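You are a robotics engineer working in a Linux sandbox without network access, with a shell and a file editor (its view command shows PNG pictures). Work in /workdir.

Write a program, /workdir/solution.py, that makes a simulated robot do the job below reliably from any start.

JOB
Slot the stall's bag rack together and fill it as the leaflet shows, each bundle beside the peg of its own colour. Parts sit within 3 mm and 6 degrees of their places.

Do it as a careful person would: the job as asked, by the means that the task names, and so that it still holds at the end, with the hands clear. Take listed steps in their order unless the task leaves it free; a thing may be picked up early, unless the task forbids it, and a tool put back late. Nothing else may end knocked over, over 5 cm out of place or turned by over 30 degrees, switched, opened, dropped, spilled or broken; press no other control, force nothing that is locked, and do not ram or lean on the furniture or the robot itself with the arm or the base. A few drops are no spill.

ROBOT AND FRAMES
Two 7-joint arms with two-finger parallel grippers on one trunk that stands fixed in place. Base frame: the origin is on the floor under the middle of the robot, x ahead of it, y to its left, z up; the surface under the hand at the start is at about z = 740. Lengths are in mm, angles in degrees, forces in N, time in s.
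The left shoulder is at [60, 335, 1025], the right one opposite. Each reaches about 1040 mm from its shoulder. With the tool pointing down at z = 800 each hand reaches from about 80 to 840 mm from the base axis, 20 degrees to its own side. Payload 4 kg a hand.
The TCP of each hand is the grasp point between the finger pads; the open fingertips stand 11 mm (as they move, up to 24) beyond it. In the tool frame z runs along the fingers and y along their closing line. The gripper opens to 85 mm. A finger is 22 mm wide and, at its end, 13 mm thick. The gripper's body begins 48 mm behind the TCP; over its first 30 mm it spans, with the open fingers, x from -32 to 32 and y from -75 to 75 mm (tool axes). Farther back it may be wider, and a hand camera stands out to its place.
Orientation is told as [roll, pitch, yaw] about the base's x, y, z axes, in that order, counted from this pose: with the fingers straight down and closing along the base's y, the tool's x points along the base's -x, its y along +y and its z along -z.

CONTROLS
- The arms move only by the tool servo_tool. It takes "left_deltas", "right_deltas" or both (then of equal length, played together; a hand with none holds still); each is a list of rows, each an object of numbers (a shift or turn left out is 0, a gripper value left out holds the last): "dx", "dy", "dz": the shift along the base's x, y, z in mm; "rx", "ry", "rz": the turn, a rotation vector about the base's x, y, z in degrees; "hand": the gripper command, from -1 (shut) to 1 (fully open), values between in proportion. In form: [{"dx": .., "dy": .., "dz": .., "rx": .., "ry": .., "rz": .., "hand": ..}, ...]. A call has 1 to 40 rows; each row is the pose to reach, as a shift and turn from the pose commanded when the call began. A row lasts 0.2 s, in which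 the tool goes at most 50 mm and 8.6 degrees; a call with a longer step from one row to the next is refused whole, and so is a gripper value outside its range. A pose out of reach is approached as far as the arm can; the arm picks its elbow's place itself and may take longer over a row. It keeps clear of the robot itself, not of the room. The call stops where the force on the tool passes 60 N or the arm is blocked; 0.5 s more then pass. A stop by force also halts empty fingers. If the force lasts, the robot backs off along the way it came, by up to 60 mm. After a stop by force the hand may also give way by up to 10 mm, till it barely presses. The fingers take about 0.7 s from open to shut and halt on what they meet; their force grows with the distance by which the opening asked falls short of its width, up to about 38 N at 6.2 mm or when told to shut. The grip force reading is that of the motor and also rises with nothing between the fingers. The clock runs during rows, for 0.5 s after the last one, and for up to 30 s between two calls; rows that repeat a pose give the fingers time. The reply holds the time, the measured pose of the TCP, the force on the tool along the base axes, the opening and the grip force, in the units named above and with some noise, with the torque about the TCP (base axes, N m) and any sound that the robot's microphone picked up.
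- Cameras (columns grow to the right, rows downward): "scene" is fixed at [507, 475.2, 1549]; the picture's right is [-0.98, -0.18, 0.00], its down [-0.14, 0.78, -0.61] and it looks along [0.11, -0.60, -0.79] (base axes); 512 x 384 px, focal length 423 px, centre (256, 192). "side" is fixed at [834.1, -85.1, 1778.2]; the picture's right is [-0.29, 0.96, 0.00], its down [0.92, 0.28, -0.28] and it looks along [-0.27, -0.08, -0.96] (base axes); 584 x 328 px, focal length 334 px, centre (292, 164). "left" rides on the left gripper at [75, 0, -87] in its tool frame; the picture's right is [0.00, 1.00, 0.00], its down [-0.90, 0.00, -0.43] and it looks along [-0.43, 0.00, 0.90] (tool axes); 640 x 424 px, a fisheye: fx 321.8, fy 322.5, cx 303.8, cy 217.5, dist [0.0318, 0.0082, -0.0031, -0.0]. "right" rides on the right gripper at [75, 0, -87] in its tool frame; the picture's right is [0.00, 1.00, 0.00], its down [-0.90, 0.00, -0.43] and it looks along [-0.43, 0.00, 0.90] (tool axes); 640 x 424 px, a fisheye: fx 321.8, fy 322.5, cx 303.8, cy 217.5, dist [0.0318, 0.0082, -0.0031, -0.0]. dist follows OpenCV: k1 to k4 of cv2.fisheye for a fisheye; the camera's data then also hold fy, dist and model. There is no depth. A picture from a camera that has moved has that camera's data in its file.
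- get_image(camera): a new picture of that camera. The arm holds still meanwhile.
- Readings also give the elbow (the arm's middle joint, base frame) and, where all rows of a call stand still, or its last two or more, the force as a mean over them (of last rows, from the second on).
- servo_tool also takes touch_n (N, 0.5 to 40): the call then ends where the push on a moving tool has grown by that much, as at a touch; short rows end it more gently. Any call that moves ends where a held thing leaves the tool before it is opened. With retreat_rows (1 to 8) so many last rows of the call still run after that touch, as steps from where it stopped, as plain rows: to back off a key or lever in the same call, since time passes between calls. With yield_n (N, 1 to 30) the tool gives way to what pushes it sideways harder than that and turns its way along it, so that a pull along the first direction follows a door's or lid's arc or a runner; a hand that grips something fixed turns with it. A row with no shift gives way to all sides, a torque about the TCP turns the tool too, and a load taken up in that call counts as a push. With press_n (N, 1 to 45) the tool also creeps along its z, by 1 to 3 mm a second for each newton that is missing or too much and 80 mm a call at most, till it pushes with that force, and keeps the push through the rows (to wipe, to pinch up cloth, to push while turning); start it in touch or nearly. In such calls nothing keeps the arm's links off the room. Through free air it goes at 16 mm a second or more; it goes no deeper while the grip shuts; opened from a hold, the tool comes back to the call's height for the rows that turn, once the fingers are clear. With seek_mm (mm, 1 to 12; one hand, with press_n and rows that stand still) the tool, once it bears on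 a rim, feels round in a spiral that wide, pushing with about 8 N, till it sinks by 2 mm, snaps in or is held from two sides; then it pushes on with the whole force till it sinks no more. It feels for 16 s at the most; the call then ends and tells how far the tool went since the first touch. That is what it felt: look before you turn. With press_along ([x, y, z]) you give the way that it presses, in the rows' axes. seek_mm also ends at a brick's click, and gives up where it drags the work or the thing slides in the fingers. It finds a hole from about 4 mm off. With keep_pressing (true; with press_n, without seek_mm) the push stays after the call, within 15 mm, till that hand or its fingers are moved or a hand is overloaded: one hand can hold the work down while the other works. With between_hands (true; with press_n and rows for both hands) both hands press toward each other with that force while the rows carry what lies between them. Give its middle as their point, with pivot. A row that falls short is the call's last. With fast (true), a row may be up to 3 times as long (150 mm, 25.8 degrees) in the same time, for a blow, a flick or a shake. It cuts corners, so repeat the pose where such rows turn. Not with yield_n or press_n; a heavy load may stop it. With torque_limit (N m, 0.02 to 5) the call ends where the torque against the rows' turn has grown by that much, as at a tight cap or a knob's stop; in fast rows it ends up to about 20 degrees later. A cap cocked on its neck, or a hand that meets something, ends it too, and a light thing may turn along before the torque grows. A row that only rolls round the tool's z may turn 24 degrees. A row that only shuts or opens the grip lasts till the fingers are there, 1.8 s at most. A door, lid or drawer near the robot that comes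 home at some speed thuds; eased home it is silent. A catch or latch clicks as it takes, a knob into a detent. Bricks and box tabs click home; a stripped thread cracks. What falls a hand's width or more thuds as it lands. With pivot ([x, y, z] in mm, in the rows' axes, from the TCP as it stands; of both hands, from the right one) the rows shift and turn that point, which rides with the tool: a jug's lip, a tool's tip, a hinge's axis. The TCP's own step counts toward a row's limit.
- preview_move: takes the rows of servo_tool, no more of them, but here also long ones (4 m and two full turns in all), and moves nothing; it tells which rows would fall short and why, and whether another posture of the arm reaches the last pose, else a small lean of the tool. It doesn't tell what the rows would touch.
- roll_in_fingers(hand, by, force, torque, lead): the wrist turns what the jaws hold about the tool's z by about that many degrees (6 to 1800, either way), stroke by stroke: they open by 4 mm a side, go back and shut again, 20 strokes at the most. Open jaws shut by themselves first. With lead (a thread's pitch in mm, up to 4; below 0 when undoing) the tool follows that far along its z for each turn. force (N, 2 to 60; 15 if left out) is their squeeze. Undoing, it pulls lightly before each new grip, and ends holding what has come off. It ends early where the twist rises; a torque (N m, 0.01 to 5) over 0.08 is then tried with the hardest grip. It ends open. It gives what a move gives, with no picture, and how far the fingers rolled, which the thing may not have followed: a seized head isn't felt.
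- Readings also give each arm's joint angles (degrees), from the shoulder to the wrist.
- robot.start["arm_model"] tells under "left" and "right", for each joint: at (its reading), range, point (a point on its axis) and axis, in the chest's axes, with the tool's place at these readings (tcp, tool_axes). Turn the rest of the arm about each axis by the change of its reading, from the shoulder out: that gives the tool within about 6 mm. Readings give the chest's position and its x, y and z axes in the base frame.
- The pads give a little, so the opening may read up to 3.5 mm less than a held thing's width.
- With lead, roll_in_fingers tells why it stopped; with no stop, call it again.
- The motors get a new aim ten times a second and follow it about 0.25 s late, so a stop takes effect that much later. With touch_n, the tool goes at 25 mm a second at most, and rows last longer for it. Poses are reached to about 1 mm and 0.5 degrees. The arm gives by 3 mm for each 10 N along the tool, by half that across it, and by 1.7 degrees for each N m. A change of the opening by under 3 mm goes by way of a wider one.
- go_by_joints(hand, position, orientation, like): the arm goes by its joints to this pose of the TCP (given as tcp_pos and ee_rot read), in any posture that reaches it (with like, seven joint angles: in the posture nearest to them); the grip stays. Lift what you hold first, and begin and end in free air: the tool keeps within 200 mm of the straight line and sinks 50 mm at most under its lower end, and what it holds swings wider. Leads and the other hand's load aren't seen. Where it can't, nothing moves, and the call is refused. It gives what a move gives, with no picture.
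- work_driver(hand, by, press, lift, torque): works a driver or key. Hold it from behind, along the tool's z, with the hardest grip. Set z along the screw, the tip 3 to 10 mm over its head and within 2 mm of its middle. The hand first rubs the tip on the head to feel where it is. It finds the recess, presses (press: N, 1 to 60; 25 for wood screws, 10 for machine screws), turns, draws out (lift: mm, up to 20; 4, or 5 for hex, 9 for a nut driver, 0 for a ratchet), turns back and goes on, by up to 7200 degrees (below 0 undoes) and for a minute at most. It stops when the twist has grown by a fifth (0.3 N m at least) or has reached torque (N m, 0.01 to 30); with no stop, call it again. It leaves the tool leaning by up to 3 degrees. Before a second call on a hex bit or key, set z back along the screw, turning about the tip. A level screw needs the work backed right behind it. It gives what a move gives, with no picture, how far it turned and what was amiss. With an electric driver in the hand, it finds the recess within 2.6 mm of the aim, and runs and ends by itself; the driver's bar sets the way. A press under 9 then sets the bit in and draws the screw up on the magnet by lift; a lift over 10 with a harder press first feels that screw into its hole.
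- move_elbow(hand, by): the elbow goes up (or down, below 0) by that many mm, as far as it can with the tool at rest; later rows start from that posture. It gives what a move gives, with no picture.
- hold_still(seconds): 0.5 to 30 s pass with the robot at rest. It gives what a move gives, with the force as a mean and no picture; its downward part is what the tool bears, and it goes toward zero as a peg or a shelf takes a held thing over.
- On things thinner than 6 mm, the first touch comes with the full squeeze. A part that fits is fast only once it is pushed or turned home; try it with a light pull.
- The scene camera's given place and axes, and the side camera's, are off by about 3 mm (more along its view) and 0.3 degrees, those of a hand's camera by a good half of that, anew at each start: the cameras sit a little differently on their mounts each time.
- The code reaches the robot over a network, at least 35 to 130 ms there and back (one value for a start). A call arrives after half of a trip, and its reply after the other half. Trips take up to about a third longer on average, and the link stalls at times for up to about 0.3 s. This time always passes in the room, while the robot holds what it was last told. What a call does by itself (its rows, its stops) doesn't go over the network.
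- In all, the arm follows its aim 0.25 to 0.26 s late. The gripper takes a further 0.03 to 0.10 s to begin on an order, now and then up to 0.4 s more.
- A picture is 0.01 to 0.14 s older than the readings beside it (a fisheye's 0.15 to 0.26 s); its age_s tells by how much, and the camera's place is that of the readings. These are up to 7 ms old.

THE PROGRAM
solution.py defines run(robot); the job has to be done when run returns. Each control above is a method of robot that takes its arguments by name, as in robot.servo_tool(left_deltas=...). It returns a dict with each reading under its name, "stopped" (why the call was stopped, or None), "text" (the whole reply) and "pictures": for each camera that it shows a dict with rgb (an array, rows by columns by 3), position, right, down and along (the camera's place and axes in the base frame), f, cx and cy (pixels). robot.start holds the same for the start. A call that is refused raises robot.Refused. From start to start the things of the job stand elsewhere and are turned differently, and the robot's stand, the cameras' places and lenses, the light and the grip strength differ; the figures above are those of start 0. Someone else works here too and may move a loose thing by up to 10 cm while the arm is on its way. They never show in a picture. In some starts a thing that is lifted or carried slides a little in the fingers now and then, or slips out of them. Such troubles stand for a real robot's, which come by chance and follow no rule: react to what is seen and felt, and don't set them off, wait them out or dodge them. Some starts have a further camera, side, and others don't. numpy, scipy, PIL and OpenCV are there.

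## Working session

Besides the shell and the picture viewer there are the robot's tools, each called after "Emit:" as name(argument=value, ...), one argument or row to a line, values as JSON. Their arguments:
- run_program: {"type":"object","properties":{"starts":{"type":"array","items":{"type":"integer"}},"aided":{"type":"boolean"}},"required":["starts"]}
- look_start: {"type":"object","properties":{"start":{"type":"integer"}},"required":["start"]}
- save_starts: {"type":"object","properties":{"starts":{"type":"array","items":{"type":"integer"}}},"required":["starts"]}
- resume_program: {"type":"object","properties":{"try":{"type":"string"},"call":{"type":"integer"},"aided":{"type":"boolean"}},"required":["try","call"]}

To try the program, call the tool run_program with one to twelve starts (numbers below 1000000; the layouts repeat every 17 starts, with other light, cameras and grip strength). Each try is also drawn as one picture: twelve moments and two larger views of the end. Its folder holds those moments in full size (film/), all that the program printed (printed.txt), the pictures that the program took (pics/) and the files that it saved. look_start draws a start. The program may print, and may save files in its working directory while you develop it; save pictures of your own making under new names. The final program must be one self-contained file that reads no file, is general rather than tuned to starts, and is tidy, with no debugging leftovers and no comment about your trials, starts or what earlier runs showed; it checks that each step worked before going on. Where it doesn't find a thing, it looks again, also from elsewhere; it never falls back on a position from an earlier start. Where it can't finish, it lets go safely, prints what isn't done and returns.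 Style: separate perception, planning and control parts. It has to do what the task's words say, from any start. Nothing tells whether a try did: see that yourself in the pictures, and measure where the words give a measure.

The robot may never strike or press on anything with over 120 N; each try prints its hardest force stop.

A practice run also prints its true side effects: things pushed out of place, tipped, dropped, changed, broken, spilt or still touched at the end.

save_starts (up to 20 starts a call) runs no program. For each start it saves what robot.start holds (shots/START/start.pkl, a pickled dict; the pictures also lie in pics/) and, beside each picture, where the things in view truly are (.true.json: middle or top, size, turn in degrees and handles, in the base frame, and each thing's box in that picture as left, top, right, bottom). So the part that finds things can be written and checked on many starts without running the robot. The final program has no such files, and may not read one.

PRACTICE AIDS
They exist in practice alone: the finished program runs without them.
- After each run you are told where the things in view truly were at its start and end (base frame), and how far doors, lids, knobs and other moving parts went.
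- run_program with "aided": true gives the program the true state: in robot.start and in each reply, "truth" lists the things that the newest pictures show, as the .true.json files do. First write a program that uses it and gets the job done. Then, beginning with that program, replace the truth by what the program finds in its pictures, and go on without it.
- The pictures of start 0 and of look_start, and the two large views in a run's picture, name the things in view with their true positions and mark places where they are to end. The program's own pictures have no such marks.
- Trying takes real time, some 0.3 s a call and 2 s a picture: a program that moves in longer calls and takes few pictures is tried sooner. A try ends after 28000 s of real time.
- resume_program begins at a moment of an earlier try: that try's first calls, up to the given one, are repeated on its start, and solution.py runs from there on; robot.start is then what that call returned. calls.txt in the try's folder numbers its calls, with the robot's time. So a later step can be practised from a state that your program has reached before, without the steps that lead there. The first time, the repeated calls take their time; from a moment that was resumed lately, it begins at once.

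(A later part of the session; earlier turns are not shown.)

```bash
cd /workdir && cat src/45_observe.py src/50_reach.py
```

```text
class Observer:
    """Keeps the scene in step with what the pictures show."""

    def __init__(self, scene):
        self.scene = scene

    def find_rack(self, shots, area=WORKSPACE):
        scene = self.scene
        if scene.fast('rack'):
            model, blockers = scene.model('rack'), scene.boxes(['rack', *scene.fast('rack')])
            match = best_of([settle(model, scene.frames['rack'], shots, blockers)], 0.45, 60)
        else:
            match = find_base(shots, area)
        if match:
            scene.frames['rack'] = match.pose
        return match is not None

    def find_missing(self, shots, left, right):
        """Look for all that has no place yet: plates in the left area, and the rest in the right one."""
        scene = self.scene
        if 'leaflet' not in scene.frames and (match := find_leaflet(shots, scene.frames['rack'])):
            scene.frames['leaflet'] = match.pose
        for part in scene.missing(BUNDLE):
            if match := find_upright_bundle(part.colour, shots, right, scene.boxes()):
                part.place = scene.place_at(BUNDLE, match.pose)
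        if 'bar' not in scene.frames and (match := find_bar(shots, right, scene.boxes())):
            scene.frames['bar'] = match.pose
        if 'bar' in scene.frames:
            self.find_posts(shots)
        self.find_plates(shots, left)
        for part in scene.missing(PEG):
            if match := find_peg(part.colour, shots, WORKSPACE, scene.boxes(), scene.lookalikes(part)):
                part.place = scene.place_at(PEG, match.pose)

    def find_posts(self, shots):
        scene = self.scene
        for place in scene.vacant([Place('bar', post_in_bar(np.eye(4), x), SOCKET_DEPTH) for x in BAR_POSTS]):
            match = fit(POST, scene.pose(place), shots, np.array([3, 3, 0.5, 0.3, 0.3, 0.5]), scene.boxes())
            if match.holds(0.4) and scene.missing(POST):
                scene.missing(POST)[0].place = scene.place_at(POST, match.pose)

    def find_plates(self, shots, area):
        scene, found = self.scene, []
        for shape in (SIDE, SIGN, WALL):
            stored = [scene.pose(part.place) for part in scene.plates() if part.place and not part.seat]
            yaws = yaw_of(stored[0]) + np.arange(-4.0, 5.0) if stored else np.arange(0, 180, 2.0)
            if parts := scene.missing(shape):
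                blockers = scene.boxes(['stand'])
                for part, match in zip(parts, find_stored_plates(shape, parts[0].colour, len(parts), shots, area,
                                                                 blockers, yaws)):
                    part.place = Place('table', match.pose)
                    found.append(part)
        if found and 'stand' not in scene.frames:
            first = scene.pose(found[0].place)
            x, y, _ = apply(inv(first), [place_of(scene.pose(part.place)) for part in found]).T
            middle = apply(first, (np.median(x), (y.min() + y.max()) / 2, 0))
            scene.frames['stand'] = level(*middle[:2], TABLE, yaw_of(first))
            scene.slots = list(y - (y.min() + y.max()) / 2)
        for part in found:
            part.place = scene.place_at(part.shape, scene.pose(part.place))

    def match_part(self, part, pose, shots, slack, span=5.0):
        """Fit a part that rests near a pose; span widens the search along its loose freedoms first."""
        blockers = self.scene.boxes([part])
        if part.shape is PEG:
            view = PegView(part.colour, place_of(pose), shots, blockers, self.scene.lookalikes(part))
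            blob = view.fit(pose, np.r_[abs(pose[:3, :3]) @ slack[:3], slack[3:5]])
            outlines = [fit(PEG, guess, shots, slack, blockers, prior=pose) for guess in (pose, blob.pose)]
            return (best_of(outlines, 0.55) or blob) if blob.holds(0.6, 20) else None
        spans = np.where(slack >= 2, span * np.array([1, 1, 1, 0.6, 0.6, 0.6]), 0.0)
        guess = sweep(part.shape, pose, shots, spans, np.maximum(spans / 6, 0.5), blockers)
        return best_of([fit(part.shape, guess, shots, slack, blockers, (3, 2, 1.5))], 0.4)

    def confirm(self, part, shots):
        """Refine the place of a part that should be at rest where it was last seen; tells whether it is there."""
        scene = self.scene
        pose = scene.pose(part.place)
        if part.shape is PEG:
            slack = np.array([4, 4, 0.5, 0, 0, 0]) if abs(pose[2, 2]) > 0.95 else np.array([0.7, 4, 4, 15, 1, 0])
        elif part.shape is POST:
            slack = np.array([3, 3, 0.5, 0.5, 0.5, 1.5])
        else:
            slack = np.array([4, 3, 0.5, 0.3 if part.shape is BUNDLE else 1.5, 0.3, 2])
        match = self.match_part(part, pose, shots, slack)
        print('   confirm', part, match and (round(match.support, 2), match.count, untwist(inv(pose) @ match.pose).round(1)))  # DBG
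        if match:
            part.place = scene.place_at(part.shape, match.pose)
        return match is not None

    def register(self, name, shots, held):
        """Tie shots to a fixture: the first one gives its pose, and the others' cameras are moved to agree.

        Returns the shots that show the fixture, or nothing if the first one does not.
        """
        scene = self.scene
        model, frame, blockers = scene.model(name), scene.frames[name], scene.boxes([name, *scene.fast(name)]) + held
        matches = []
        for shot in shots:
            guess = sweep(model, frame, [shot], (4, 4, 0, 0, 0, 0.6), (0.8, 0.8, 1, 1, 1, 0.3), blockers)
            matches.append(fit(model, guess, [shot], np.array([3, 3, 1, 0.25, 0.25, 0.5]), blockers, (3, 2, 1.5)))
        print('   register', [(round(m.support, 2), m.count, untwist(inv(frame) @ m.pose)[[0, 1, 2, 5]].round(1)) for m in matches])  # DBG
        if not matches[0].holds(0.35, 25):
            return []
        seen = matches[0].pose
        scene.frames[name] = level(*place_of(seen), yaw_of(seen))
        return [shot.moved(seen @ inv(match.pose)) for shot, match in zip(shots, matches) if match.holds(0.35, 25)]

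    def in_hand(self, part, tool, grip, shots):
        """The held part's pose in the tool frame, or None if it can't be made out.

        Between the pads it can only slide and pivot; it is taken to have done so only if that fits clearly better.
        """
        shape, pose, blockers = part.shape, tool @ grip, self.scene.boxes([part])
        free = sliding_freedoms(grip)
        firm = fit(shape, pose, shots, np.where(free, (0.6, 0.6, 0.6, 0.3, 0.3, 0.3), 0.25), blockers, (3, 2, 1.5))
        guess = sweep(shape, pose, shots, free * (10, 10, 10, 8, 8, 8), np.ones(6), blockers, apply(inv(grip), 14 * Z))
        slid = fit(shape, guess, shots, np.where(free, 3.0, 0.25), blockers, (3, 2, 1.5))
        match = best_of([slid if slid.support > firm.support + 0.1 else firm], 0.4)
        print('   in hand', part, firm.count, *[(round(m.support, 2), untwist(inv(pose) @ m.pose)[free].round(1)) for m in (firm, slid)], 'SLID' if match is slid else '')  # DBG
        return match and inv(tool) @ match.pose

# ======================================================================================================
# Planning: reach and paths
# ======================================================================================================

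class Arm:
    """What one arm can reach, judged with its elbow up."""

    def __init__(self, side, model, chest):
        joints = np.array(model['point'], float) + chest
        self.side, self.sign = side, 1.0 if side == 'left' else -1.0
        self.shoulder = np.r_[joints[0, :2], joints[1, 2]]
        self.upper, self.fore = length(joints[3] - joints[1]), length(joints[5] - joints[3])
        self.hand = length(np.array(model['tcp']) + chest - joints[5])

    def posture(self, tools):
        """For tool poses: the wrist's place, its bend, the hand's spin from the middle of its range, the forearm."""
        fingers = tools[..., :3, 2]
        wrist = place_of(tools) - self.hand * fingers
        span = np.minimum(length(wrist - self.shoulder), self.upper + self.fore - 1e-3)[..., None]
        out = unit(wrist - self.shoulder)
        up = unit(Z - out * out[..., 2:])
        along = (self.upper ** 2 - self.fore ** 2 + span ** 2) / (2 * span)
        forearm = (span - along) * out - np.sqrt(np.maximum(self.upper ** 2 - along ** 2, 0)) * up
        hinge = -unit(np.cross(forearm, fingers))
        closing = tools[..., :3, 1]
        spin = np.degrees(np.arctan2(np.sum(np.cross(closing, hinge) * fingers, -1), np.sum(closing * hinge, -1)))
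        return wrist, angle(forearm, fingers), spin, forearm

    def margin(self, tools, strict=True):
        """How far tool poses lie inside the arm's range, in mm of reach or their like; negative if outside."""
        wrist, bend, spin, _ = self.posture(tools)
        span = length(wrist - self.shoulder)
        limits = [self.upper + self.fore - 3 - span, span - 270, 3 * (112 - bend), wrist[..., 0] - 160]
        if strict:
            limits += [3 * (bend - 15), 2 * (145 - abs(spin)), wrist[..., 0] - 190, self.sign * wrist[..., 1] + 130]
        return np.min(limits, 0)

    def gaps(self, tools, body, others):
        """Clearance of the hand (a body in the tool frame) and of the forearm from other boxes, up to 80 mm."""
        wrist, _, _, forearm = self.posture(tools)
        along = [others.distances(wrist - share * forearm).min(1) - 50 for share in np.linspace(0, 1, 6)]
        return np.min([body.gaps(tools, others, 80.0), *along], 0)

    def parked(self):
        """A pose out to the arm's own side, from which the other arm is free to work."""
        return level(430, self.shoulder[1] + self.sign * 130, TABLE + 290, 180 + self.sign * 20) @ DOWN

    def pulled_in(self, tools):
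        """Tool poses drawn level toward the shoulder as far as is needed to reach them."""
        out = self.posture(tools)[0] - self.shoulder
        limit = np.sqrt(np.maximum((self.upper + self.fore - 3.5) ** 2 - out[:, 2] ** 2, 0))
        tools = tools.copy()
        tools[:, :2, 3] -= unit(out[:, :2]) * np.maximum(length(out[:, :2]) - limit, 0)[:, None]
        return tools

    def yaw_and_lean(self, tool, spin=None):
        """A tool pose as a yaw, counted on through the last joint's range, and a lean from the vertical."""
        lean = swing(-Z, tool[:3, 2])
        yaw = yaw_of(turn(-lean) @ tool @ DOWN)
        wrist, _, usual, _ = self.posture(tool)
        out = wrist - self.shoulder
        near = 180 + np.degrees(np.arctan2(out[1], out[0])) + (usual if spin is None else spin)
        return near + wrap(yaw - near), lean

    def between(self, start, goal, shares, spin=None):
        """Tool poses on the way from start to goal, turning the way round that the last joint allows."""
        (yaw0, lean0), (yaw1, lean1) = self.yaw_and_lean(start, spin), self.yaw_and_lean(goal)
        if angle(start[:3, 1], goal[:3, 1]) < 12 and spin is None:
            yaw1 = yaw0 + wrap(yaw1 - yaw0)
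        shares = np.asarray(shares, float)[:, None]
        turns = (Rotation.from_rotvec(lean0 + shares * (lean1 - lean0), degrees=True)
                 * Rotation.from_rotvec((yaw0 + shares * (yaw1 - yaw0)) * Z, degrees=True))
        poses = np.tile(np.eye(4), (len(shares), 1, 1))
        poses[:, :3, :3] = turns.as_matrix() @ DOWN[:3, :3]
        poses[:, :3, 3] = place_of(start) + shares * (place_of(goal) - place_of(start))
        return poses


def line(start, goal, count=12):
    """Poses on the straight way from start to goal."""
    return np.array([start @ twist(share * untwist(inv(start) @ goal)) for share in np.linspace(0, 1, count)])


def turned_between(poses):
    steps = poses[1:, :3, :3] @ poses[:-1, :3, :3].transpose(0, 2, 1)
    return np.degrees(Rotation.from_matrix(steps).magnitude())


def resample(poses, mm, degrees):
    """Rows along a finely sampled path, none longer than mm or degrees, eased in and out."""
    effort = np.maximum(length(np.diff(place_of(poses), axis=0)) / mm, turned_between(poses) / degrees)
    effort = np.r_[0, np.cumsum(effort + 1e-9)]
    total = effort[-1]
    if total <= 2.5:
        marks = np.linspace(0, total, int(np.ceil(total)) + 1)[1:]
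    else:
        marks = np.r_[np.linspace(0.5, total - 0.5, int(np.ceil(total - 1)) + 1), total]
    rows = []
    for mark in marks:
        i = int(np.clip(np.searchsorted(effort, mark), 1, len(effort) - 1))
        share = (mark - effort[i - 1]) / (effort[i] - effort[i - 1])
        rows.append(poses[i - 1] @ twist(share * untwist(inv(poses[i - 1]) @ poses[i])))
    return np.array(rows)
```

```bash
cd /workdir && cat src/55_plan.py src/60_control.py
```

```text
def route(arm, start, goal, body, obstacles, other_arm, spin):
    """A way up, across and down that keeps the body (boxes in the tool frame) clear, as three legs."""
    ends = np.array([start, goal])
    clear_ends, apart = body.gaps(ends, obstacles), min(40.0, arm.gaps(ends[:1], body, other_arm)[0] - 5)
    reach = length(body.corners()[:, :2]).max()
    best, best_slack = None, -4.0
    for height in np.arange(min(start[2, 3], goal[2, 3]), 1140, 15.0):
        a, b = (shift(z=max(height - end[2, 3], 0)) @ end for end in ends)
        across = arm.between(a, b, np.linspace(0, 1, 41), spin)
        legs = [arm.pulled_in(leg) for leg in (line(start, a, 8), across, line(b, goal, 8))]
        path = np.concatenate(legs)
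        needed = np.full(len(path), 24.0)
        for end, clear in zip(ends, clear_ends):
            strayed = length(place_of(path - end)[:, :2]) + reach * length(path[:, :3, 0] - end[:3, 0])
            needed = np.minimum(needed, clear - 1 + 0.4 * strayed)
        slack = (body.gaps(path, obstacles) - needed).min()
        if (slack > best_slack and arm.margin(path[8:-8], strict=False).min() > 0
                and arm.gaps(path, body, other_arm).min() > apart):
            best, best_slack = legs, slack
            if slack >= 0:
                break
    return best


def eyes_round(target, away, slopes):
    """Points on rings above a target, at some angles from the vertical."""
    return np.array([apply(level(*target, azimuth) @ turn(Y, slope), away * Z)
                     for slope in slopes for azimuth in range(0, 360, 20)])


def poses_seeing(eye, target):
    """Tool poses that put the hand's camera at an eye point, with the target in view and clear of the fingers."""
    toward = swing(-Z, target - eye)
    turns = (Rotation.from_rotvec(np.repeat([[0.0], [0.35], [0.7], [1.0]], 18, 0) * toward, degrees=True)
             * Rotation.from_rotvec(np.tile(np.arange(0, 360, 20), 4)[:, None] * Z, degrees=True))
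    poses = np.tile(np.eye(4), (len(turns), 1, 1))
    poses[:, :3, :3] = turns.as_matrix() @ DOWN[:3, :3]
    poses[:, :3, 3] = eye - poses[:, :3, :3] @ place_of(CAMERA_MOUNT)
    return poses[in_view(poses, target)]


def in_view(tools, target):
    cameras = tools @ CAMERA_MOUNT
    right, down, along = np.einsum('ni,nij->jn', target - place_of(cameras), cameras[:, :3, :3])
    return (abs(right) < 0.5 * along) & (down > -0.42 * along) & (down < 0.03 * along)


def insight(shape, pose, eye, blockers, freedoms):
    """How firmly the edges that an eye sees pin down some of a thing's six freedoms (an information matrix)."""
    lines = shape.edges(apply(inv(pose), eye))
    lines = lines[~blockers.hide(eye, apply(pose, lines[:, :3]))]
    sight = lines[:, :3] - apply(inv(pose), eye)
    normals = np.cross(unit(sight), lines[:, 3:]) * (300 / length(sight))[:, None]
    rows = np.c_[normals, np.cross(lines[:, :3], normals) / shape.size.max() * 2][:, freedoms]
    return rows.T @ rows


# ======================================================================================================
# Planning: grasps and moves
# ======================================================================================================

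class Grasps:
    """The ways to hold a kind of part, as tool poses in its frame, and the turns that leave it looking the same."""

    def __init__(self, width, openings, release, choices, turns=(0, 180)):
        self.width, self.openings, self.release = width, openings, release
        self.poses = np.array([shift(x, 0, z) @ turn(Z, yaw) @ turn(Y, tilt) @ DOWN @ shift(z=bite - finger_reach(width))
                               for x, z, yaw, tilt, bite, _ in choices])
        self.costs = np.array([choice[-1] for choice in choices])
        self.symmetries = np.array([turn(Z, degrees) for degrees in turns])


def plate_grasps(shape, offsets):
    """Grasps on the top edge, best near the first offset, where the camera also sees the plate's end."""
    thickness, top = shape.size[1], shape.size[2] / 2
    return Grasps(thickness, (22.0, 30.0), thickness + 10,
                  [(x, top - 14, 0, tilt, 12, 0.04 * abs(x - offsets[0]) + abs(tilt) * (0.07 if tilt > 0 else 0.1))
                   for x in offsets for tilt in (0, -10, 10, -20, 20, -30, 30, -40, 40, 50)])


GRASPS = {
    SIDE: plate_grasps(SIDE, (-24, 0, 24)),
    WALL: plate_grasps(WALL, (-22, 0, 22)),
    SIGN: plate_grasps(SIGN, (-20, 0, 20, 40)),
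    POST: Grasps(16.0, (28.0, 36.0), 26.0,
                 [(0, 54, yaw, tilt, 12, 0.07 * abs(tilt)) for yaw in (0, 90) for tilt in range(-40, 51, 10)]),
    BUNDLE: Grasps(34.0, (41.0, 46.0, 54.0, 68.0), 40.0,
                   [(x, 57.5 - depth, 0, tilt, 6, 0.06 * abs(x) + 0.08 * abs(tilt) + 1.5 * (depth < 20))
                    for x in (0, -20, 20, -40, 40) for tilt in (0, -12, 12, -24, 24, 36) for depth in (14, 22)]),
    PEG: Grasps(19.0, (26.0, 32.0), 26.0,
                [(side * x, z, 0, side * tilt, bite, cost) for side in (1, -1) for x, z, tilt, bite, cost in (
                    (0, 4, 0, 10, 0), (0, 4, 6, 10, 0), (0, 4, 10, 9, 0.2), (0, 3, 15, 8, 0.5), (4.5, 4, 0, 10, 0.7),
                    (4.5, 4, 5, 10, 0.7), (5.5, 5, -2.5, 9, 1.5), (0, 1, 30, 4, 2), (0, -0.4, 45, 1, 3), (0, 2.4, 60, 3.5, 3), (0, 3, 75, 5.5, 2),
                    (0, 0, 90, 8, 1), (0, 5, 90, 8, 2), (0, -5, 90, 8, 2), (0, -3, 105, 5.5, 2), (0, -2.4, 120, 3.5, 3),
                    (0, 0.4, 135, 1, 3))], range(0, 360, 15))}


def clearance_cost(gaps):
    return np.where(gaps > 0, 10 / np.maximum(gaps, 1.5) - 1 + 12 * np.maximum(1.5 - gaps, 0), np.inf)


@dataclass
class Option:
    """One end of a move: the part's pose as gripped (in the frame of its place), the opening and any drop."""
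    local: np.ndarray
    opening: float
    drop: float


@dataclass
class Move:
    part: Part
    arm: Arm
    grasp: np.ndarray
    pick: Option
    target: Place
    put: Option
    cost: float


def cost_of(chain):
    return sum(move.cost + 12 for move in chain) if chain else np.inf


class Planner:
    """Chooses hands, grasps and stops on the way for the scene as it is known."""

    def __init__(self, scene, arms):
        self.scene, self.arms = scene, arms
        self.wear = {(part, arm): np.zeros(len(GRASPS[part.shape].poses)) for part in scene.parts for arm in arms}

    def tried(self, move):
        """Make a grasp dearer, so that a move which has to be made again is made another way."""
        self.wear[move.part, move.arm] += 1.5 * (GRASPS[move.part.shape].poses == move.grasp).all((1, 2))

    def variants(self, part, place, picking):
        """The part's poses in the grip at a place, with their costs and drops.

        A loose plate or bundle can be tipped over by the closing fingers, which brings a far one within reach, and
        a bundle can be let go a little above its seat, where the fingers have no room to go down with it.
        """
        shape, local = part.shape, place.local
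        choices = [(local, 0.0, 0.0)]
        upright = self.scene.pose(place)[2, 2] > 0.95
        if picking and upright and (shape, place.frame) == (BUNDLE, 'table'):
            pivot = shift(z=10)
            choices += [(shift(z=abs(lean) / 8) @ local @ pivot @ turn(X, lean) @ inv(pivot), 6 + abs(lean) / 2, 0.0)
                        for lean in (-21, -14, -7, 7, 14, 21)]
        elif picking and place.frame == 'stand':
            pivot = shift(z=7 - shape.size[2] / 2)
            foot = level(*place_of(local @ pivot), yaw_of(local))
            choices = [(foot @ turn(X, lean) @ inv(pivot), abs(lean), 0.0) for lean in (0, -2.5, 2.5, -4.5, 4.5)]
        elif not picking and shape is BUNDLE and place.depth:
            choices += [(local, 1 + 0.5 * drop, drop) for drop in np.arange(9.0, 40.0, 3.0)]
        return [(pose @ turned, cost, drop) for pose, cost, drop in choices for turned in GRASPS[shape].symmetries]

    def options(self, part, place, arm, picking, ignored=(), poses=None):
        """For each of the part's grasps, the cost of its best use at a place (or infinity), and that use."""
        grasps, frame = GRASPS[part.shape], self.scene.frames[place.frame]
        variants = self.variants(part, place, picking)
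        poses = grasps.poses if poses is None else poses
        tools = np.array([shift(z=drop) @ frame @ local for local, _, drop in variants])[:, None] @ poses
        margins = np.minimum(arm.margin(tools), arm.margin(shift(z=place.depth + 12) @ tools))
        costs = (np.array([cost for _, cost, _ in variants])[:, None] + 0.08 * np.maximum(45 - margins, 0)
                 + 0.03 * np.maximum(angle(tools[..., :3, 2], -Z) - 45, 0) + 0.01 * np.maximum(-arm.sign * tools[..., 1, 3], 0))
        costs[(margins < 1) | (tools[..., 2, 2] > (-0.94 if place.snug and not picking else -0.3))] = np.inf
        others = self.scene.obstacles([part, *ignored]).near(place_of(self.scene.pose(place)), 420)
        live = np.isfinite(costs)
        costs[live] += clearance_cost(gripper_boxes(grasps.width).gaps(tools[live], others, 10.0))
        live = np.isfinite(costs)
        itself = part.shape.boxes.at(self.scene.pose(place)) if picking and part.shape is not PEG else Boxes()
        widths = np.array(grasps.openings if picking else [grasps.release])
        gaps = np.array([np.minimum(gripper_boxes(width).gaps(tools[live], others + itself, 10.0),
                                    (width - grasps.width) / 2 if picking else 10.0) for width in widths])
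        openings = np.zeros(costs.shape)
        openings[live] = widths[gaps.argmax(0)]
        costs[live] += clearance_cost(gaps.max(0))
        best = costs.argmin(0)
        return costs.min(0), [Option(variants[v][0], openings[v, g], variants[v][2]) for g, v in enumerate(best)]

    def put_with(self, part, arm, grasp, places):
        """The best of some places, with its option, for a part that is held by a grasp; None if there is none."""
        found = [(*self.options(part, place, arm, False, poses=grasp[None]), place) for place in places]
        costs, options, place = min(found, key=lambda entry: entry[0][0], default=([np.inf], None, None))
        return (place, options[0]) if np.isfinite(costs[0]) else None

    def moves(self, part, stops, ignored=()):
        """The cheapest chain of moves that takes a part to one of the last stops, by way of the earlier ones.

        The stops are given as lists of places; the search takes in one more list at a time, from the last.
        """
        known = {}

        def at(place, arm, picking):
            if (place, arm, picking) not in known:
                known[place, arm, picking] = self.options(part, place, arm, picking, ignored)
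            return known[place, arm, picking]

        def hop(source, target):
            found = []
            for arm in self.arms:
                pick_costs, picks = at(source, arm, True)
                if np.isfinite(pick_costs).any():
                    put_costs, puts = at(target, arm, False)
                    costs = pick_costs + put_costs + GRASPS[part.shape].costs + self.wear[part, arm]
                    g = costs.argmin()
                    if np.isfinite(costs[g]):
                        found.append(Move(part, arm, GRASPS[part.shape].poses[g], picks[g], target, puts[g], costs[g]))
            return min(found, key=lambda move: move.cost, default=None)

        def cheapest(source, onward):
            return min(([move, *rest] for target, rest in onward if (move := hop(source, target))),
                       key=cost_of, default=None)

        if not any(np.isfinite(at(part.place, arm, True)[0]).any() for arm in self.arms):
            return None
        onward = [(place, []) for place in stops[-1]]
        for places in stops[-2::-1]:
            if (chain := cheapest(part.place, onward)) and cost_of(chain) < 45:
                return chain
            onward += [(place, chain) for place in places if (chain := cheapest(place, onward))]
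        return cheapest(part.place, onward)

    def free_places(self, part, yaws):
        """For each arm and yaw, the two nearest places on the bare table that have room round them."""
        scene = self.scene
        points, room = scene.table
        here = place_of(scene.pose(part.place) if part.place else scene.frames['rack'])
        obstacles = scene.boxes([part])
        if part.shape is BUNDLE:
            busy = [PEG.boxes.at(scene.pose(peg.place)) for peg in scene.all(PEG) if peg.place]
            busy += [scene.FIXTURES[name].boxes.at(scene.frames[name]) for name in ('rack', 'stand')]
            obstacles += sum(busy, Boxes()).grown(65)
        rest = shift(z=PEG.RADIUS) @ turn(Y, 90) if part.shape is PEG else shift(z=part.shape.size[2] / 2)
        spots = points[(room > 30) & (points[:, :2] % 10 == 0).all(1)]
        spots = spots[np.argsort(length(spots - here))]
        found = []
        for yaw, arm in itertools.product(yaws, self.arms):
            poses = np.tile(level(0, 0, 0, yaw) @ rest, (len(spots), 1, 1))
            poses[:, :3, 3] += spots
            above = np.tile(turn(Z, 180) @ DOWN, (len(spots), 1, 1))
            above[:, :3, 3] = spots + 140 * Z
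            poses = poses[arm.margin(above) > 0]
            corners = apply(poses, part.shape.boxes.corners())[..., :2]
            cells = np.clip(np.round((corners - points[0, :2]) / 5), 0, (points[-1, :2] - points[0, :2]) / 5).astype(int)
            poses = poses[room.reshape(-1, int(np.ptp(points[:, 0]) / 5) + 1)[cells[..., 1], cells[..., 0]].min(1) > 12]
            poses = poses[part.shape.boxes.gaps(poses, obstacles, 80.0) > (70 if part.shape is PEG else 28)]
            for _ in range(2):
                found += [Place('table', pose) for pose in poses[:1]]
                poses = poses[(length(place_of(poses)[:, None] - place_of(poses[:1])) > 70).all(1)]
        return found

    def stops_for(self, part):
        """Where a part can be set down to be gripped anew, as lists in the order in which it would pass them."""
        scene = self.scene
        bare = not any(other.seat or scene.on_rack(other) for other in scene.parts if other is not part)
        if part.shape is PEG:
            on_base = [Place('rack', level(0, y, PEG.RADIUS, yaw) @ turn(Y, 90))
                       for yaw in range(0, 360, 90) for y in (-50, 30)]
            in_sockets = [Place('rack', shift(x, POST_Y, PEG.HALF), SOCKET_DEPTH) for x in (-POST_X, POST_X)]
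            in_bar = [Place('bar', shift(x, 0, PEG.HALF), SOCKET_DEPTH, True) for x in BAR_HOLES]
            return [on_base if bare else self.free_places(part, range(0, 360, 90)), scene.vacant(in_sockets),
                    scene.vacant(in_bar)]
        if part.shape is BUNDLE:
            on_base = [Place('rack', level(0, y, BUNDLE.size[2] / 2)) for y in (-50, 0)]
            return [on_base if bare else [], self.free_places(part, (0, 90))]
        if part.shape is POST:
            return [scene.vacant([Place('bar', post_in_bar(np.eye(4), x), SOCKET_DEPTH) for x in BAR_POSTS])]
        height = STAND_FLOOR + part.shape.size[2] / 2
        return [scene.vacant([Place('stand', shift(0, y, height), SOCKET_DEPTH) for y in scene.slots])]

    def chain(self, part, stops):
        """The moves that bring a part to one of the last stops, led by any that clear bundles out of its way."""
        best = self.moves(part, stops)
        if cost_of(best) < 40 * len(best or ()):
            return best
        here = place_of(self.scene.pose(part.place))
        loose = [other for other in self.scene.all(BUNDLE) if other is not part and other.place and not other.seat
                 and BUNDLE.boxes.at(self.scene.pose(other.place)).distances(here[None]).min() < 110]
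        aside = {other: self.moves(other, self.stops_for(other)) for other in loose}
        for count in (1, 2, 3):
            for blockers in itertools.combinations([other for other in loose if aside[other]], count):
                if rest := self.moves(part, stops, blockers):
                    best = min(best, [move for other in blockers for move in aside[other]] + rest, key=cost_of)
        return best

    def to_seat(self, part):
        """A chain of moves into the rack; of like seats the farthest is filled first, so as not to hide the others."""
        seats = sorted(self.scene.open_seats(part), key=lambda seat: -round(self.scene.pose(seat)[0, 3] / 30))
        return self.chain(part, [*self.stops_for(part), seats[:1]])

    def next_move(self):
        """What to do next, by the leaflet's order; None if there is no way on.

        Stray things are first taken off the rack, and fallen pegs are stood in the bar while the bare base still
        leaves room to turn them.
        """
        scene = self.scene
        todo = [part for part in scene.due() if part.place]
        strays = [part for part in scene.parts if not part.seat and part not in todo and scene.on_rack(part)]
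        fallen = [peg for peg in scene.all(PEG) if peg.place and scene.pose(peg.place)[2, 2] < 0.9
                  and not any(part.seat for part in scene.parts)]
        for parts in (strays, fallen):
            if chain := min((self.chain(part, self.stops_for(part)) for part in parts), key=cost_of, default=None):
                return chain[0]
        for parts in [[part for part in todo if scene.on_rack(part)], *([part] for part in todo if part.shape is BUNDLE), todo]:
            if chain := min(map(self.to_seat, parts), key=cost_of, default=None):
                return chain[0]
        return None

    def watchposts(self, arm, present, part, pose, tool, working):
        """Poses from which an idle hand's camera adds most to the working hand's own view of a part, best first."""
        blockers = self.scene.boxes([part]) + working
        target = place_of(pose) - 0.3 * part.shape.size[2] * Z
        freedoms = sliding_freedoms(inv(tool) @ pose)
        own = insight(part.shape, pose, place_of(tool @ CAMERA_MOUNT), blockers, freedoms) + 0.05 * np.eye(freedoms.sum())
        obstacles = self.scene.obstacles() + Boxes.spanning((0, 1500, -1500, 1500, TABLE, TABLE + 110))
        swept = sum((working.at(shift(z=z)) for z in (-110, -55, 15)), Boxes())
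        body, found = gripper_boxes(85), []
        choices = [poses_seeing(eye, target) for eye in eyes_round(target, 320, (30, 45, 58))]
        for poses in [present[None][in_view(present[None], target)], *choices]:
            poses = poses[arm.margin(poses) > 20]
            poses = poses[body.gaps(poses, obstacles, 40.0) > 30]
            poses = poses[arm.gaps(poses, body, swept) > 50]
            if len(poses):
                seen = insight(part.shape, pose, place_of(poses[0] @ CAMERA_MOUNT), blockers, freedoms)
                effort = (length(place_of(poses - present)) / 1500 + length((poses - present)[:, :3, 0]) / 8
                          + np.maximum(60 - arm.margin(poses), 0) / 200)
                merit = np.log(np.linalg.eigvalsh(own + seen)[0]) - effort.min() + 0.3 * (effort.min() < 0.02)
                found.append((merit, poses[effort.argmin()]))
        return [pose for _, pose in sorted(found, key=lambda entry: -entry[0])]


# ======================================================================================================
# Control
# ======================================================================================================

class Setback(Exception):
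    """A step did not work out; the job plans anew."""


class Lost(Setback):
    """Something is not where it was thought to be; the job looks over the table before it plans anew."""


class Hand:
    """One hand: its readings, its camera, what it holds and its basic moves."""

    def __init__(self, robot, side):
        self.robot, self.side, self.readings = robot, side, robot.start
        self.arm = Arm(side, robot.start['arm_model'][side], np.array(robot.start['chest position']))
        self.mount = CAMERA_MOUNT
        self.other = None
        self.part = None
        self.grip = np.eye(4)         # the held part's pose in the tool frame
        self.pose = self.measured()   # the tool's pose, with the readings' noise averaged over the last free moves
        self.averaged = 1

    def reading(self, name):
        return np.array(self.readings[f'{self.side}_{name}'], float)

    def measured(self):
        roll, pitch, yaw = self.reading('ee_rot')
        return shift(*self.reading('tcp_pos')) @ turn(Z, yaw) @ turn(Y, pitch) @ turn(X, roll) @ DOWN

    @property
    def width(self):
        return float(self.reading('width'))

    @property
    def spin(self):
        return -self.arm.sign * self.reading('joint angles')[6]

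    def holds(self, shape):
        return -min(3.5, 0.6 * GRASPS[shape].width) < self.width - GRASPS[shape].width < 3

    def body(self, width=None):
        """The hand with what it holds, in the tool frame."""
        return gripper_boxes(width or self.width) + (self.part.shape.boxes.at(self.grip) if self.part else Boxes())

    def boxes(self):
        """The room that the hand and its arm take up."""
        elbow, wrist = self.reading('elbow'), apply(self.pose, -self.arm.hand * Z)
        return (gripper_boxes(self.width).at(self.pose) + Boxes.bar(wrist, elbow, 45)
                + Boxes.bar(elbow, self.arm.shoulder, 50))

    def shot_of(self, picture):
        return Shot(picture, self.boxes().grown(1.0) + self.other.boxes(), self.pose @ self.mount)

    def look(self):
        return self.shot_of(self.robot.get_image(camera=self.side)['pictures'][self.side])

    def servo(self, poses, opening=None, **options):
        """Play poses as the rows of one call; tells whether the hand got to the last of them."""
        start, rows = self.pose, []
        for pose in poses:
            six = np.r_[place_of(pose) - place_of(start), untwist(pose @ inv(start))[3:]]
            rows.append(dict(zip(('dx', 'dy', 'dz', 'rx', 'ry', 'rz'), np.round(six, 3).tolist())))
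            if opening is not None:
                rows[-1]['hand'] = float(np.clip(opening / 42.5 - 1, -1, 1))
        self.readings = self.other.readings = self.robot.servo_tool(**{f'{self.side}_deltas': rows}, **options)
        missed = untwist(inv(poses[-1]) @ self.measured())
        if self.readings['stopped'] or length(missed[:3]) > 3: print('   servo', self.side, missed.round(1), self.reading('wrist_force'), (self.readings['stopped'] or '')[:90])  # DBG
        free = not self.readings['stopped'] and 'press_n' not in options
        self.averaged = min(self.averaged + 1, 5) if free and length(missed[:3]) < 3.5 and length(missed[3:]) < 1.5 else 1
        self.pose = poses[-1] @ twist(missed / self.averaged)
        return free and length(missed[:3]) < 6 and length(missed[3:]) < 3

    def follow(self, legs, opening=None, mm=40.0, degrees=7.0, **options):
        """Follow finely sampled paths one after the other, coming to rest between them."""
        rows, last = [], self.pose
        for leg in legs:
            if distance(last, leg[-1]) > 0.05 or turned_between(np.array([last, *leg])).sum() > 0.05:
                rows += [*resample(np.array([last, *leg]), mm, degrees), leg[-1]]
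                last = leg[-1]
        rows = np.array([*rows, last])
        turned = turned_between(np.array([self.pose, *rows])).cumsum()
        calls = np.maximum(np.arange(len(rows)) // 40, 0) if turned[-1] < 150 else (turned // 140).astype(int)
        parts = [piece for call in np.unique(calls)
                 for piece in np.array_split(rows[calls == call], (np.sum(calls == call) + 39) // 40)]
        return all(self.servo(piece, opening, **options) for piece in parts)

    def glide(self, goal, **options):
        """Go straight to a pose nearby."""
        return self.follow([self.arm.pulled_in(line(self.pose, goal))], **options)

    def feel(self, goal, force, mm=5.0):
        """Go straight to a pose, gently, unless something pushes back with this force."""
        return self.glide(goal, mm=mm, degrees=2.0, touch_n=force)

    def rise(self, by, force=15.0):
        return self.feel(shift(z=by) @ self.pose, force)

    def seek(self, radius):
        """Feel round on a rim for the way in, and push down."""
        self.servo([self.pose] * 3, press_n=11.0, press_along=[0, 0, -1], seek_mm=radius)

    def open(self, width):
        self.servo([self.pose] * 2, width)

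    def shut(self):
        self.open(0.0)
```

```bash
cd /workdir && cat src/70_job.py
```

```text
# ======================================================================================================
# The job
# ======================================================================================================

class Job:
    HOVERS = (50.0, 16.0)             # how far above its first possible contact a held part is looked at
    MOST_SETBACKS = 14

    def __init__(self, robot):
        self.robot = robot
        self.hands = self.left, self.right = Hand(robot, 'left'), Hand(robot, 'right')
        self.left.other, self.right.other = self.right, self.left
        self.scene = Scene()
        self.observer = Observer(self.scene)
        self.planner = Planner(self.scene, [self.left.arm, self.right.arm])

    def hand_of(self, arm):
        return self.left if arm is self.left.arm else self.right

    # ---- getting about

    def way(self, hand, goal, opening=None):
        return route(hand.arm, hand.pose, hand.arm.pulled_in(goal[None])[0], hand.body(opening), self.scene.obstacles(),
                     hand.other.boxes(), hand.spin)

    def travel(self, hand, goal, opening=None):
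        """Take a hand to a pose by a clear way, sending the other hand aside if need be."""
        legs = self.way(hand, goal, opening)
        if legs is None and (aside := self.way(hand.other, hand.other.arm.parked())):
            hand.other.follow(aside)
            legs = self.way(hand, goal, opening)
        if legs is None:
            raise Setback(f'no clear way for the {hand.side} hand')
        arrived = hand.follow(legs, opening)
        self.check_grip(hand)
        if not arrived:
            raise Setback(f'the {hand.side} hand fell short')

    def check_grip(self, hand):
        if hand.part and not hand.holds(hand.part.shape):
            part, hand.part = hand.part, None
            part.held = False
            print('LOST', part, 'width', hand.width, 'at', place_of(hand.pose).round())  # DBG
            raise Lost(f'the {part} slipped out')

    # ---- looking

    def fixed_shots(self, pictures):
        arms = self.left.boxes() + self.right.boxes()
        return [Shot(picture, arms) for name, picture in pictures.items() if name not in ('left', 'right')]

    def tour(self, hand, stops):
        """Pictures from above, at stops given as x, y and yaw."""
        shots = []
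        for x, y, yaw in stops:
            goal = level(x, y, TABLE + 250 + 130 * bool(hand.part), yaw) @ DOWN
            while hand.arm.margin(goal) < 10 and goal[0, 3] > 400:
                goal = shift(-10) @ goal
            self.travel(hand, goal, None if hand.part else 85.0)
            shots.append(hand.look())
        return shots

    def first_look(self):
        """Locate the hands' cameras on their mounts, and the base and the leaflet on the table."""
        pictures = self.robot.start['pictures']
        for hand in self.hands:
            mount = camera_mount(pictures[hand.side], hand.pose)
            hand.mount = hand.mount if mount is None else mount
        shots = [hand.shot_of(pictures[hand.side]) for hand in self.hands] + self.fixed_shots(pictures)
        self.observer.find_rack(shots)
        if match := find_leaflet(shots, self.scene.frames['rack']):
            self.scene.frames['leaflet'] = match.pose
        return shots

    def survey(self, others=()):
        """Look over the whole table, and find anew all that is not yet seated."""
        scene = self.scene
        for hand in self.hands:
            if hand.pose[2, 3] < TABLE + 220:
                hand.glide(shift(z=TABLE + 240 - hand.pose[2, 3]) @ hand.pose)
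        x, y, _ = place_of(BASE.boxes.at(scene.frames['rack']).poses[0])
        shots = self.tour(self.left, [(x - 80, y + 250, 90), (x + 100, y + 250, 90), (x + 60, y + 230, 180), (x, y + 300, 270)])
        shots += self.tour(self.right, [(x, y - 60, 90), (x - 130, y - 350, 90), (x, y - 350, 90), (x + 130, y - 350, 90),
                                        (x + 120, y - 300, 180), (x + 100, y - 230, 270), (x - 80, y - 230, 270)])
        scene.forget_loose()
        self.observer.find_rack(shots, area_round(scene.frames['rack'], 260))
        self.observer.find_missing(shots, (x - 280, x + 300, y + 100, y + 460), (x - 280, x + 400, y - 560, y - 100))
        scene.table = table_map([*others, *shots], scene.boxes())
        print('missing', [str(part) for part in scene.parts if not part.place], list(scene.frames))  # DBG

    def watch(self, hand):
        """Bring the other hand to where it sees the part that this one holds; tells whether there is such a place."""
        watcher = hand.other
        posts = self.planner.watchposts(watcher.arm, watcher.pose, hand.part, hand.pose @ hand.grip, hand.pose, hand.boxes())
        for post in posts[:6]:
            if distance(post, watcher.pose) < 0.01 and watcher.width > 80:
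                return True
            if legs := self.way(watcher, post, 85.0):
                return watcher.follow(legs, 85.0)
        return False

    def look_at(self, hand, target, watched):
        """Pictures of a place from the working hand and the watching one, tied to the place's fixture."""
        shots = [hand.look()] + ([hand.other.look()] if watched else [])
        if target.frame not in ('rack', 'bar'):
            return shots
        held = hand.part.shape.boxes.at(hand.pose @ hand.grip).grown(1.0) if hand.part else Boxes()
        tied = self.observer.register(target.frame, shots, held)
        if not tied:
            raise Lost(f'the {target.frame} is not where it was')
        return tied

    # ---- one move

    def pick(self, hand, move):
        """Look at the part from above, grip it and lift it clear."""
        scene, part = self.scene, move.part
        planned, gripped = scene.pose(part.place), scene.frames[part.place.frame] @ move.pick.local
        tool = gripped @ move.grasp
        height = max(45.0, TABLE + BUNDLE.size[2] + 40 - tool[2, 3])
        self.travel(hand, shift(z=height) @ tool, move.pick.opening)
        for above in (35.0, 0.0) if height > 75 else (0.0,):
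            if not self.observer.confirm(part, [hand.look()]):
                raise Lost(f'the {part} is not where it was')
            goal = scene.pose(part.place) @ inv(planned) @ tool
            if distance(goal, tool) > 6 or length(untwist(inv(tool) @ goal)[3:]) > 12:
                raise Setback(f'the {part} has moved')
            hand.glide(shift(z=hand.pose[2, 3] - goal[2, 3] - 3) @ goal)
            if not hand.feel(shift(z=above) @ goal, 5.0) and distance(hand.pose, shift(z=above) @ goal) > 3:
                hand.rise(40.0)
                raise Lost(f'the fingers met something on their way to the {part}')
        hand.shut()
        if not hand.holds(part.shape):
            print('   width', hand.width)  # DBG
            hand.open(move.pick.opening)
            hand.rise(50.0)
            raise Lost(f'the fingers missed the {part}')
        grip, depth = inv(move.grasp), part.place.depth
        hand.part, hand.grip = part, grip @ twist(sliding_freedoms(grip) * untwist(move.grasp @ inv(hand.pose) @ goal @ grip))
        part.place, part.seat, part.held = None, None, True
        lifted = hand.rise(depth + 10, 20.0)
        self.check_grip(hand)
        if not lifted:
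            raise Setback(f'the {part} is stuck')

    def sight(self, hand, target, option, watched):
        """Measure the held part and its place; returns the tool's pose with the part in it, and whether it was seen."""
        shots = self.look_at(hand, target, watched)
        grip = self.observer.in_hand(hand.part, hand.pose, hand.grip, shots)
        hand.grip = hand.grip if grip is None else grip
        return self.scene.frames[target.frame] @ option.local @ inv(hand.grip), grip is not None

    def align(self, hand, target, option, height, watched):
        """Bring the held part to a height over its place, by sight; returns the tool's pose with the part in it."""
        goal = self.scene.frames[target.frame] @ option.local @ inv(hand.grip)
        for _ in range(3):
            hand.feel(shift(z=height) @ goal, 8.0)
            self.check_grip(hand)
            before, (goal, _) = goal, self.sight(hand, target, option, watched)
            change = untwist(inv(before) @ goal)
            print('   change', change.round(1))  # DBG
            if length(change[:3]) < 4 and length(change[3:]) < 1.5:
                break
        return goal

    def lower(self, hand, goal, target, option):
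        """Lower the held part to a tool pose, feeling for the way in where it bears early; tells whether it got there."""
        def short():
            return hand.pose[2, 3] - goal[2, 3]

        hand.feel(shift(z=max(target.depth, option.drop) + 6) @ goal, 6.0)
        if option.drop:
            return hand.feel(shift(z=option.drop) @ goal, 5.0, 3.0)
        hand.feel(shift(z=-12) @ goal, 5.0, 3.0)
        for _ in range(2):
            self.check_grip(hand)
            before = short()
            print('   short', round(short(), 1), (place_of(hand.pose) - place_of(goal)).round(1))  # DBG
            if before < 2.5 or not target.depth or (hand.part.shape is PEG and not target.snug):
                break
            hand.seek(3.0)
            print('   sought', round(short(), 1), (place_of(hand.pose) - place_of(goal)).round(1))  # DBG
            if short() > before - 2:
                break
        return short() < 3.5

    def put(self, hand, target, option):
        """Set the held part into a place, let go of it and check where it rests."""
        scene, part = self.scene, hand.part
        high, low = max(target.depth, option.drop) + np.array(self.HOVERS)
        self.travel(hand, shift(z=high) @ scene.frames[target.frame] @ option.local @ inv(hand.grip))
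        watched = self.watch(hand)
        for attempt in range(4):
            if attempt != 1:
                self.align(hand, target, option, high, watched)
            goal = self.align(hand, target, option, low, watched)
            if self.lower(hand, goal, target, option):
                goal, seen = self.sight(hand, target, option, watched)
                error = untwist(inv(shift(z=option.drop) @ goal @ hand.grip) @ hand.pose @ hand.grip)
                print('   home', seen, error.round(1))  # DBG
                if not target.depth or (length(error[:3]) < 5 and length(error[3:]) < 5):
                    break
            hand.rise(low - (hand.pose[2, 3] - goal[2, 3]), 25.0)
            self.check_grip(hand)
        else:
            raise Setback(f'the {part} does not go in')
        if part.shape in (SIDE, WALL, POST, SIGN) or target.snug:
            hand.feel(shift(z=-15) @ hand.pose, 9.0, 2.5)
        hand.open(option.opening)
        hand.part, part.held, part.place = None, False, Place(target.frame, option.local, target.depth)
        hand.rise(45.0)
        self.verify(hand, part, target, watched)

    def verify(self, hand, part, target, watched):
        """Measure where a part has come to rest; it counts as seated only if it sits as it should."""
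        scene = self.scene
        shots = self.look_at(hand, target, watched)
        meant = scene.pose(part.place)
        match = self.observer.match_part(part, meant, shots, np.array([3, 1.9, 1.9, 1.9, 1.9, 1.9]))
        if match is None:
            raise Lost(f'the {part} is not where it was put')
        error = untwist(inv(meant) @ match.pose)
        print('   verify', round(match.support, 2), match.count, error.round(1))  # DBG
        if length(error[:3]) > 3.5 or length(error[3:]) > 5:
            part.place = scene.place_at(part.shape, match.pose)
            print('OFF', part, error.round(1))  # DBG
        elif any(distance(scene.pose(seat), scene.pose(target)) < 1 for seat in seats_for(part)):
            part.seat = part.place

    def put_away(self, hand, regrip):
        """Find a place for a part that is still held after a setback: its seat, or first one to grip it anew."""
        part = hand.part
        choices = self.planner.stops_for(part)[::-1]
        if part in self.scene.due():
            choices.insert(len(choices) if regrip else 0, self.scene.open_seats(part))
        for places in choices:
            if found := self.planner.put_with(part, hand.arm, inv(hand.grip), places):
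                print('MOVE away', part, found[0].frame)  # DBG
                return self.put(hand, *found)
        raise Lost(f'there is no place for the {part}')

    # ---- the steps

    def carry_on(self, regrip):
        """Work through the leaflet's steps from the present state."""
        for hand in self.hands:
            if hand.part:
                self.put_away(hand, regrip)
        for _ in range(4 * len(self.scene.parts)):
            if not self.scene.due():
                return
            move = self.planner.next_move()
            if move is None:
                raise Lost(f'no way was found to bring the {self.scene.due()[0]} into the rack')
            hand = self.hand_of(move.arm)
            print('MOVE', move.part, hand.side, move.target.frame, place_of(move.target.local).round(), round(move.cost), 'drop', move.put.drop, 't', self.left.readings['t'])  # DBG
            self.planner.tried(move)
            self.pick(hand, move)
            self.put(hand, move.target, move.put)

    def do(self):
        self.survey(self.first_look())
        setback = None
        for _ in range(self.MOST_SETBACKS):
            try:
                if isinstance(setback, Lost):
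                    self.survey()
                self.carry_on(regrip=not isinstance(setback, Lost))
                break
            except Setback as error:
                if 'no way was' in str(error) and str(error) == str(setback): break  # DBG
                setback = error
                print('Setback:', setback)
        for hand in self.hands:
            if not hand.part:
                self.travel(hand, hand.arm.parked(), 85.0)
        print('Not done:', [str(part) for part in self.scene.parts if not part.seat])


def run(robot):
    try:
        Job(robot).do()
    except Setback as setback:
        print('Not done:', setback)
```

```bash
cd /workdir && ls runs | tail -30; ls runs/010_start5*; ls runs/010_start5*/film; cat dev/slides.py; cat dev/vw.py
```

```text
002_start0
003_start0
004_start0
005_start1
005_start2
006_start0
006_start3
006_start4
006_start5
006_start6
006_start7
006_start8
006_start9
007_start10
007_start11
007_start12
007_start13
007_start14
007_start15
007_start16
008_start0
009_start0
009_start12
009_start5
010_start0
010_start12
010_start13
010_start2
010_start3
010_start5
calls.txt
dbg.txt
film
film.png
log.pkl
pics
printed.txt
solution.py
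00_0s.png
01_40s.png
02_103s.png
03_138s.png
04_193s.png
05_277s.png
06_349s.png
07_487s.png
08_601s.png
09_744s.png
10_1032s.png
11_1089s.png
from rp import *
def slides(run):
    log=rawlog(run); prev={}; carries=0
    for i,(n,k,rep) in enumerate(log):
        if n!='servo_tool': continue
        for s in ('left','right'):
            w=rep[s+'_width']; T=pose_of(rep,s); rows=k.get(s+'_deltas')
            if rows and rows[-1].get('hand')==-1.0:
                ts=[t for t in tr(log,i) if 'base' not in t['name']]; t=min(ts,key=lambda t:length(t['centre']-apply(T,[0,0,20])),default=None)
                ok=t and length(t['centre']-apply(T,[0,0,20]))<(15 if 18<w<20 else 70) and (('peg' in t['name'])==(17.5<w<21))
                prev[s]=(t['name'] if ok else None,apply(inv(T),t['centre']) if ok else None,rep['t'],place_of(T),t['tilt'] if ok else 0); carries+=1; continue
            if s not in prev: continue
            if rows and 'hand' in rows[-1]: del prev[s]; continue
            name,loc,t0,p0,tilt=prev[s]
            if w<1.5: print(run,i,s,'OUT',name,'t since grip %.1f'%(rep['t']-t0),'at',place_of(T).round(),'from',p0.round(),'carry',carries,'t',rep['t']); del prev[s]; continue
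            if not name: continue
            ts=tr(log,i,name)
            if not ts: continue
            t=min(ts,key=lambda t:length(apply(inv(T),t['centre'])-loc)); l=apply(inv(T),t['centre'])
            if length(l-loc)>32: continue
            if length(l-loc)>3.5 and not rep['stopped']: print(run,i,s,name,'moved',fmt(T[:3,:3]@(l-loc)),'tilt',tilt,t['tilt'],'t since grip %.1f'%(rep['t']-t0),'rows',len(rows or []),'touch' if 'touch_n' in k else '','carry',carries,'t',rep['t'],'grip',rep[s+'_grip_force'])
            prev[s]=(name,l,t0,p0,t['tilt'])
    print(run,'carries',carries)
for run in sys.argv[1:]: slides(run)
import numpy as np, cv2, pickle, sys
def load(f):
    d=pickle.load(open(f,'rb')); return list(d['pictures'].values())[0]
def proj(c,P):
    P=np.asarray(P,float)-c['position']; x=P@c['right']; y=P@c['down']; z=P@c['along']
    if c.get('model')=='fisheye':
        r=np.hypot(x,y); th=np.arctan2(r,z); k=c['dist']; t2=th*th
        td=th*(1+t2*(k[0]+t2*(k[1]+t2*(k[2]+t2*k[3])))); s=td/np.maximum(r,1e-9)
        return np.stack([c['cx']+c['f']*x*s,c['cy']+c['fy']*y*s],-1)
    return np.stack([c['cx']+c['f']*x/z,c['cy']+c['f']*y/z],-1)
def grid(ims,n):
    h=max(i.shape[0] for i in ims); w=max(i.shape[1] for i in ims)
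    ims=[np.pad(i,((0,h-i.shape[0]),(0,w-i.shape[1]),(0,0))) for i in ims]
    while len(ims)%n: ims.append(np.zeros_like(ims[0]))
    return np.vstack([np.hstack(ims[r:r+n]) for r in range(0,len(ims),n)])
def save(f,rgb,k=1): cv2.imwrite(f,cv2.resize(np.ascontiguousarray(rgb[...,::-1]),None,fx=k,fy=k,interpolation=cv2.INTER_CUBIC))
def rect(c,O,U,V,ur,vr,s,gridmm=0,lab=20):
    u=np.arange(ur[0],ur[1],1/s); v=np.arange(vr[0],vr[1],1/s)
    P=np.asarray(O,float)+u[None,:,None]*np.asarray(U,float)+v[:,None,None]*np.asarray(V,float)
    q=proj(c,P).astype(np.float32)
    im=cv2.remap(c['rgb'],q[...,0],q[...,1],cv2.INTER_CUBIC)
    if gridmm:
        ov=im.copy()
        for a in range(int(np.ceil(ur[0]/gridmm)*gridmm),int(ur[1]),gridmm):
            x=int(round((a-ur[0])*s)); cv2.line(ov,(x,0),(x,im.shape[0]),(0,200,255),1)
        for a in range(int(np.ceil(vr[0]/gridmm)*gridmm),int(vr[1]),gridmm):
            y=int(round((a-vr[0])*s)); cv2.line(ov,(0,y),(im.shape[1],y),(0,200,255),1)
        im=cv2.addWeighted(im,.7,ov,.3,0)
        for a in range(int(np.ceil(ur[0]/lab)*lab),int(ur[1]),lab):
            cv2.putText(im,str(a),(int((a-ur[0])*s)-8,10),0,.35,(255,0,0),1)
        for a in range(int(np.ceil(vr[0]/lab)*lab),int(vr[1]),lab):
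            cv2.putText(im,str(a),(0,int((a-vr[0])*s)+3),0,.35,(255,0,0),1)
    return im
```

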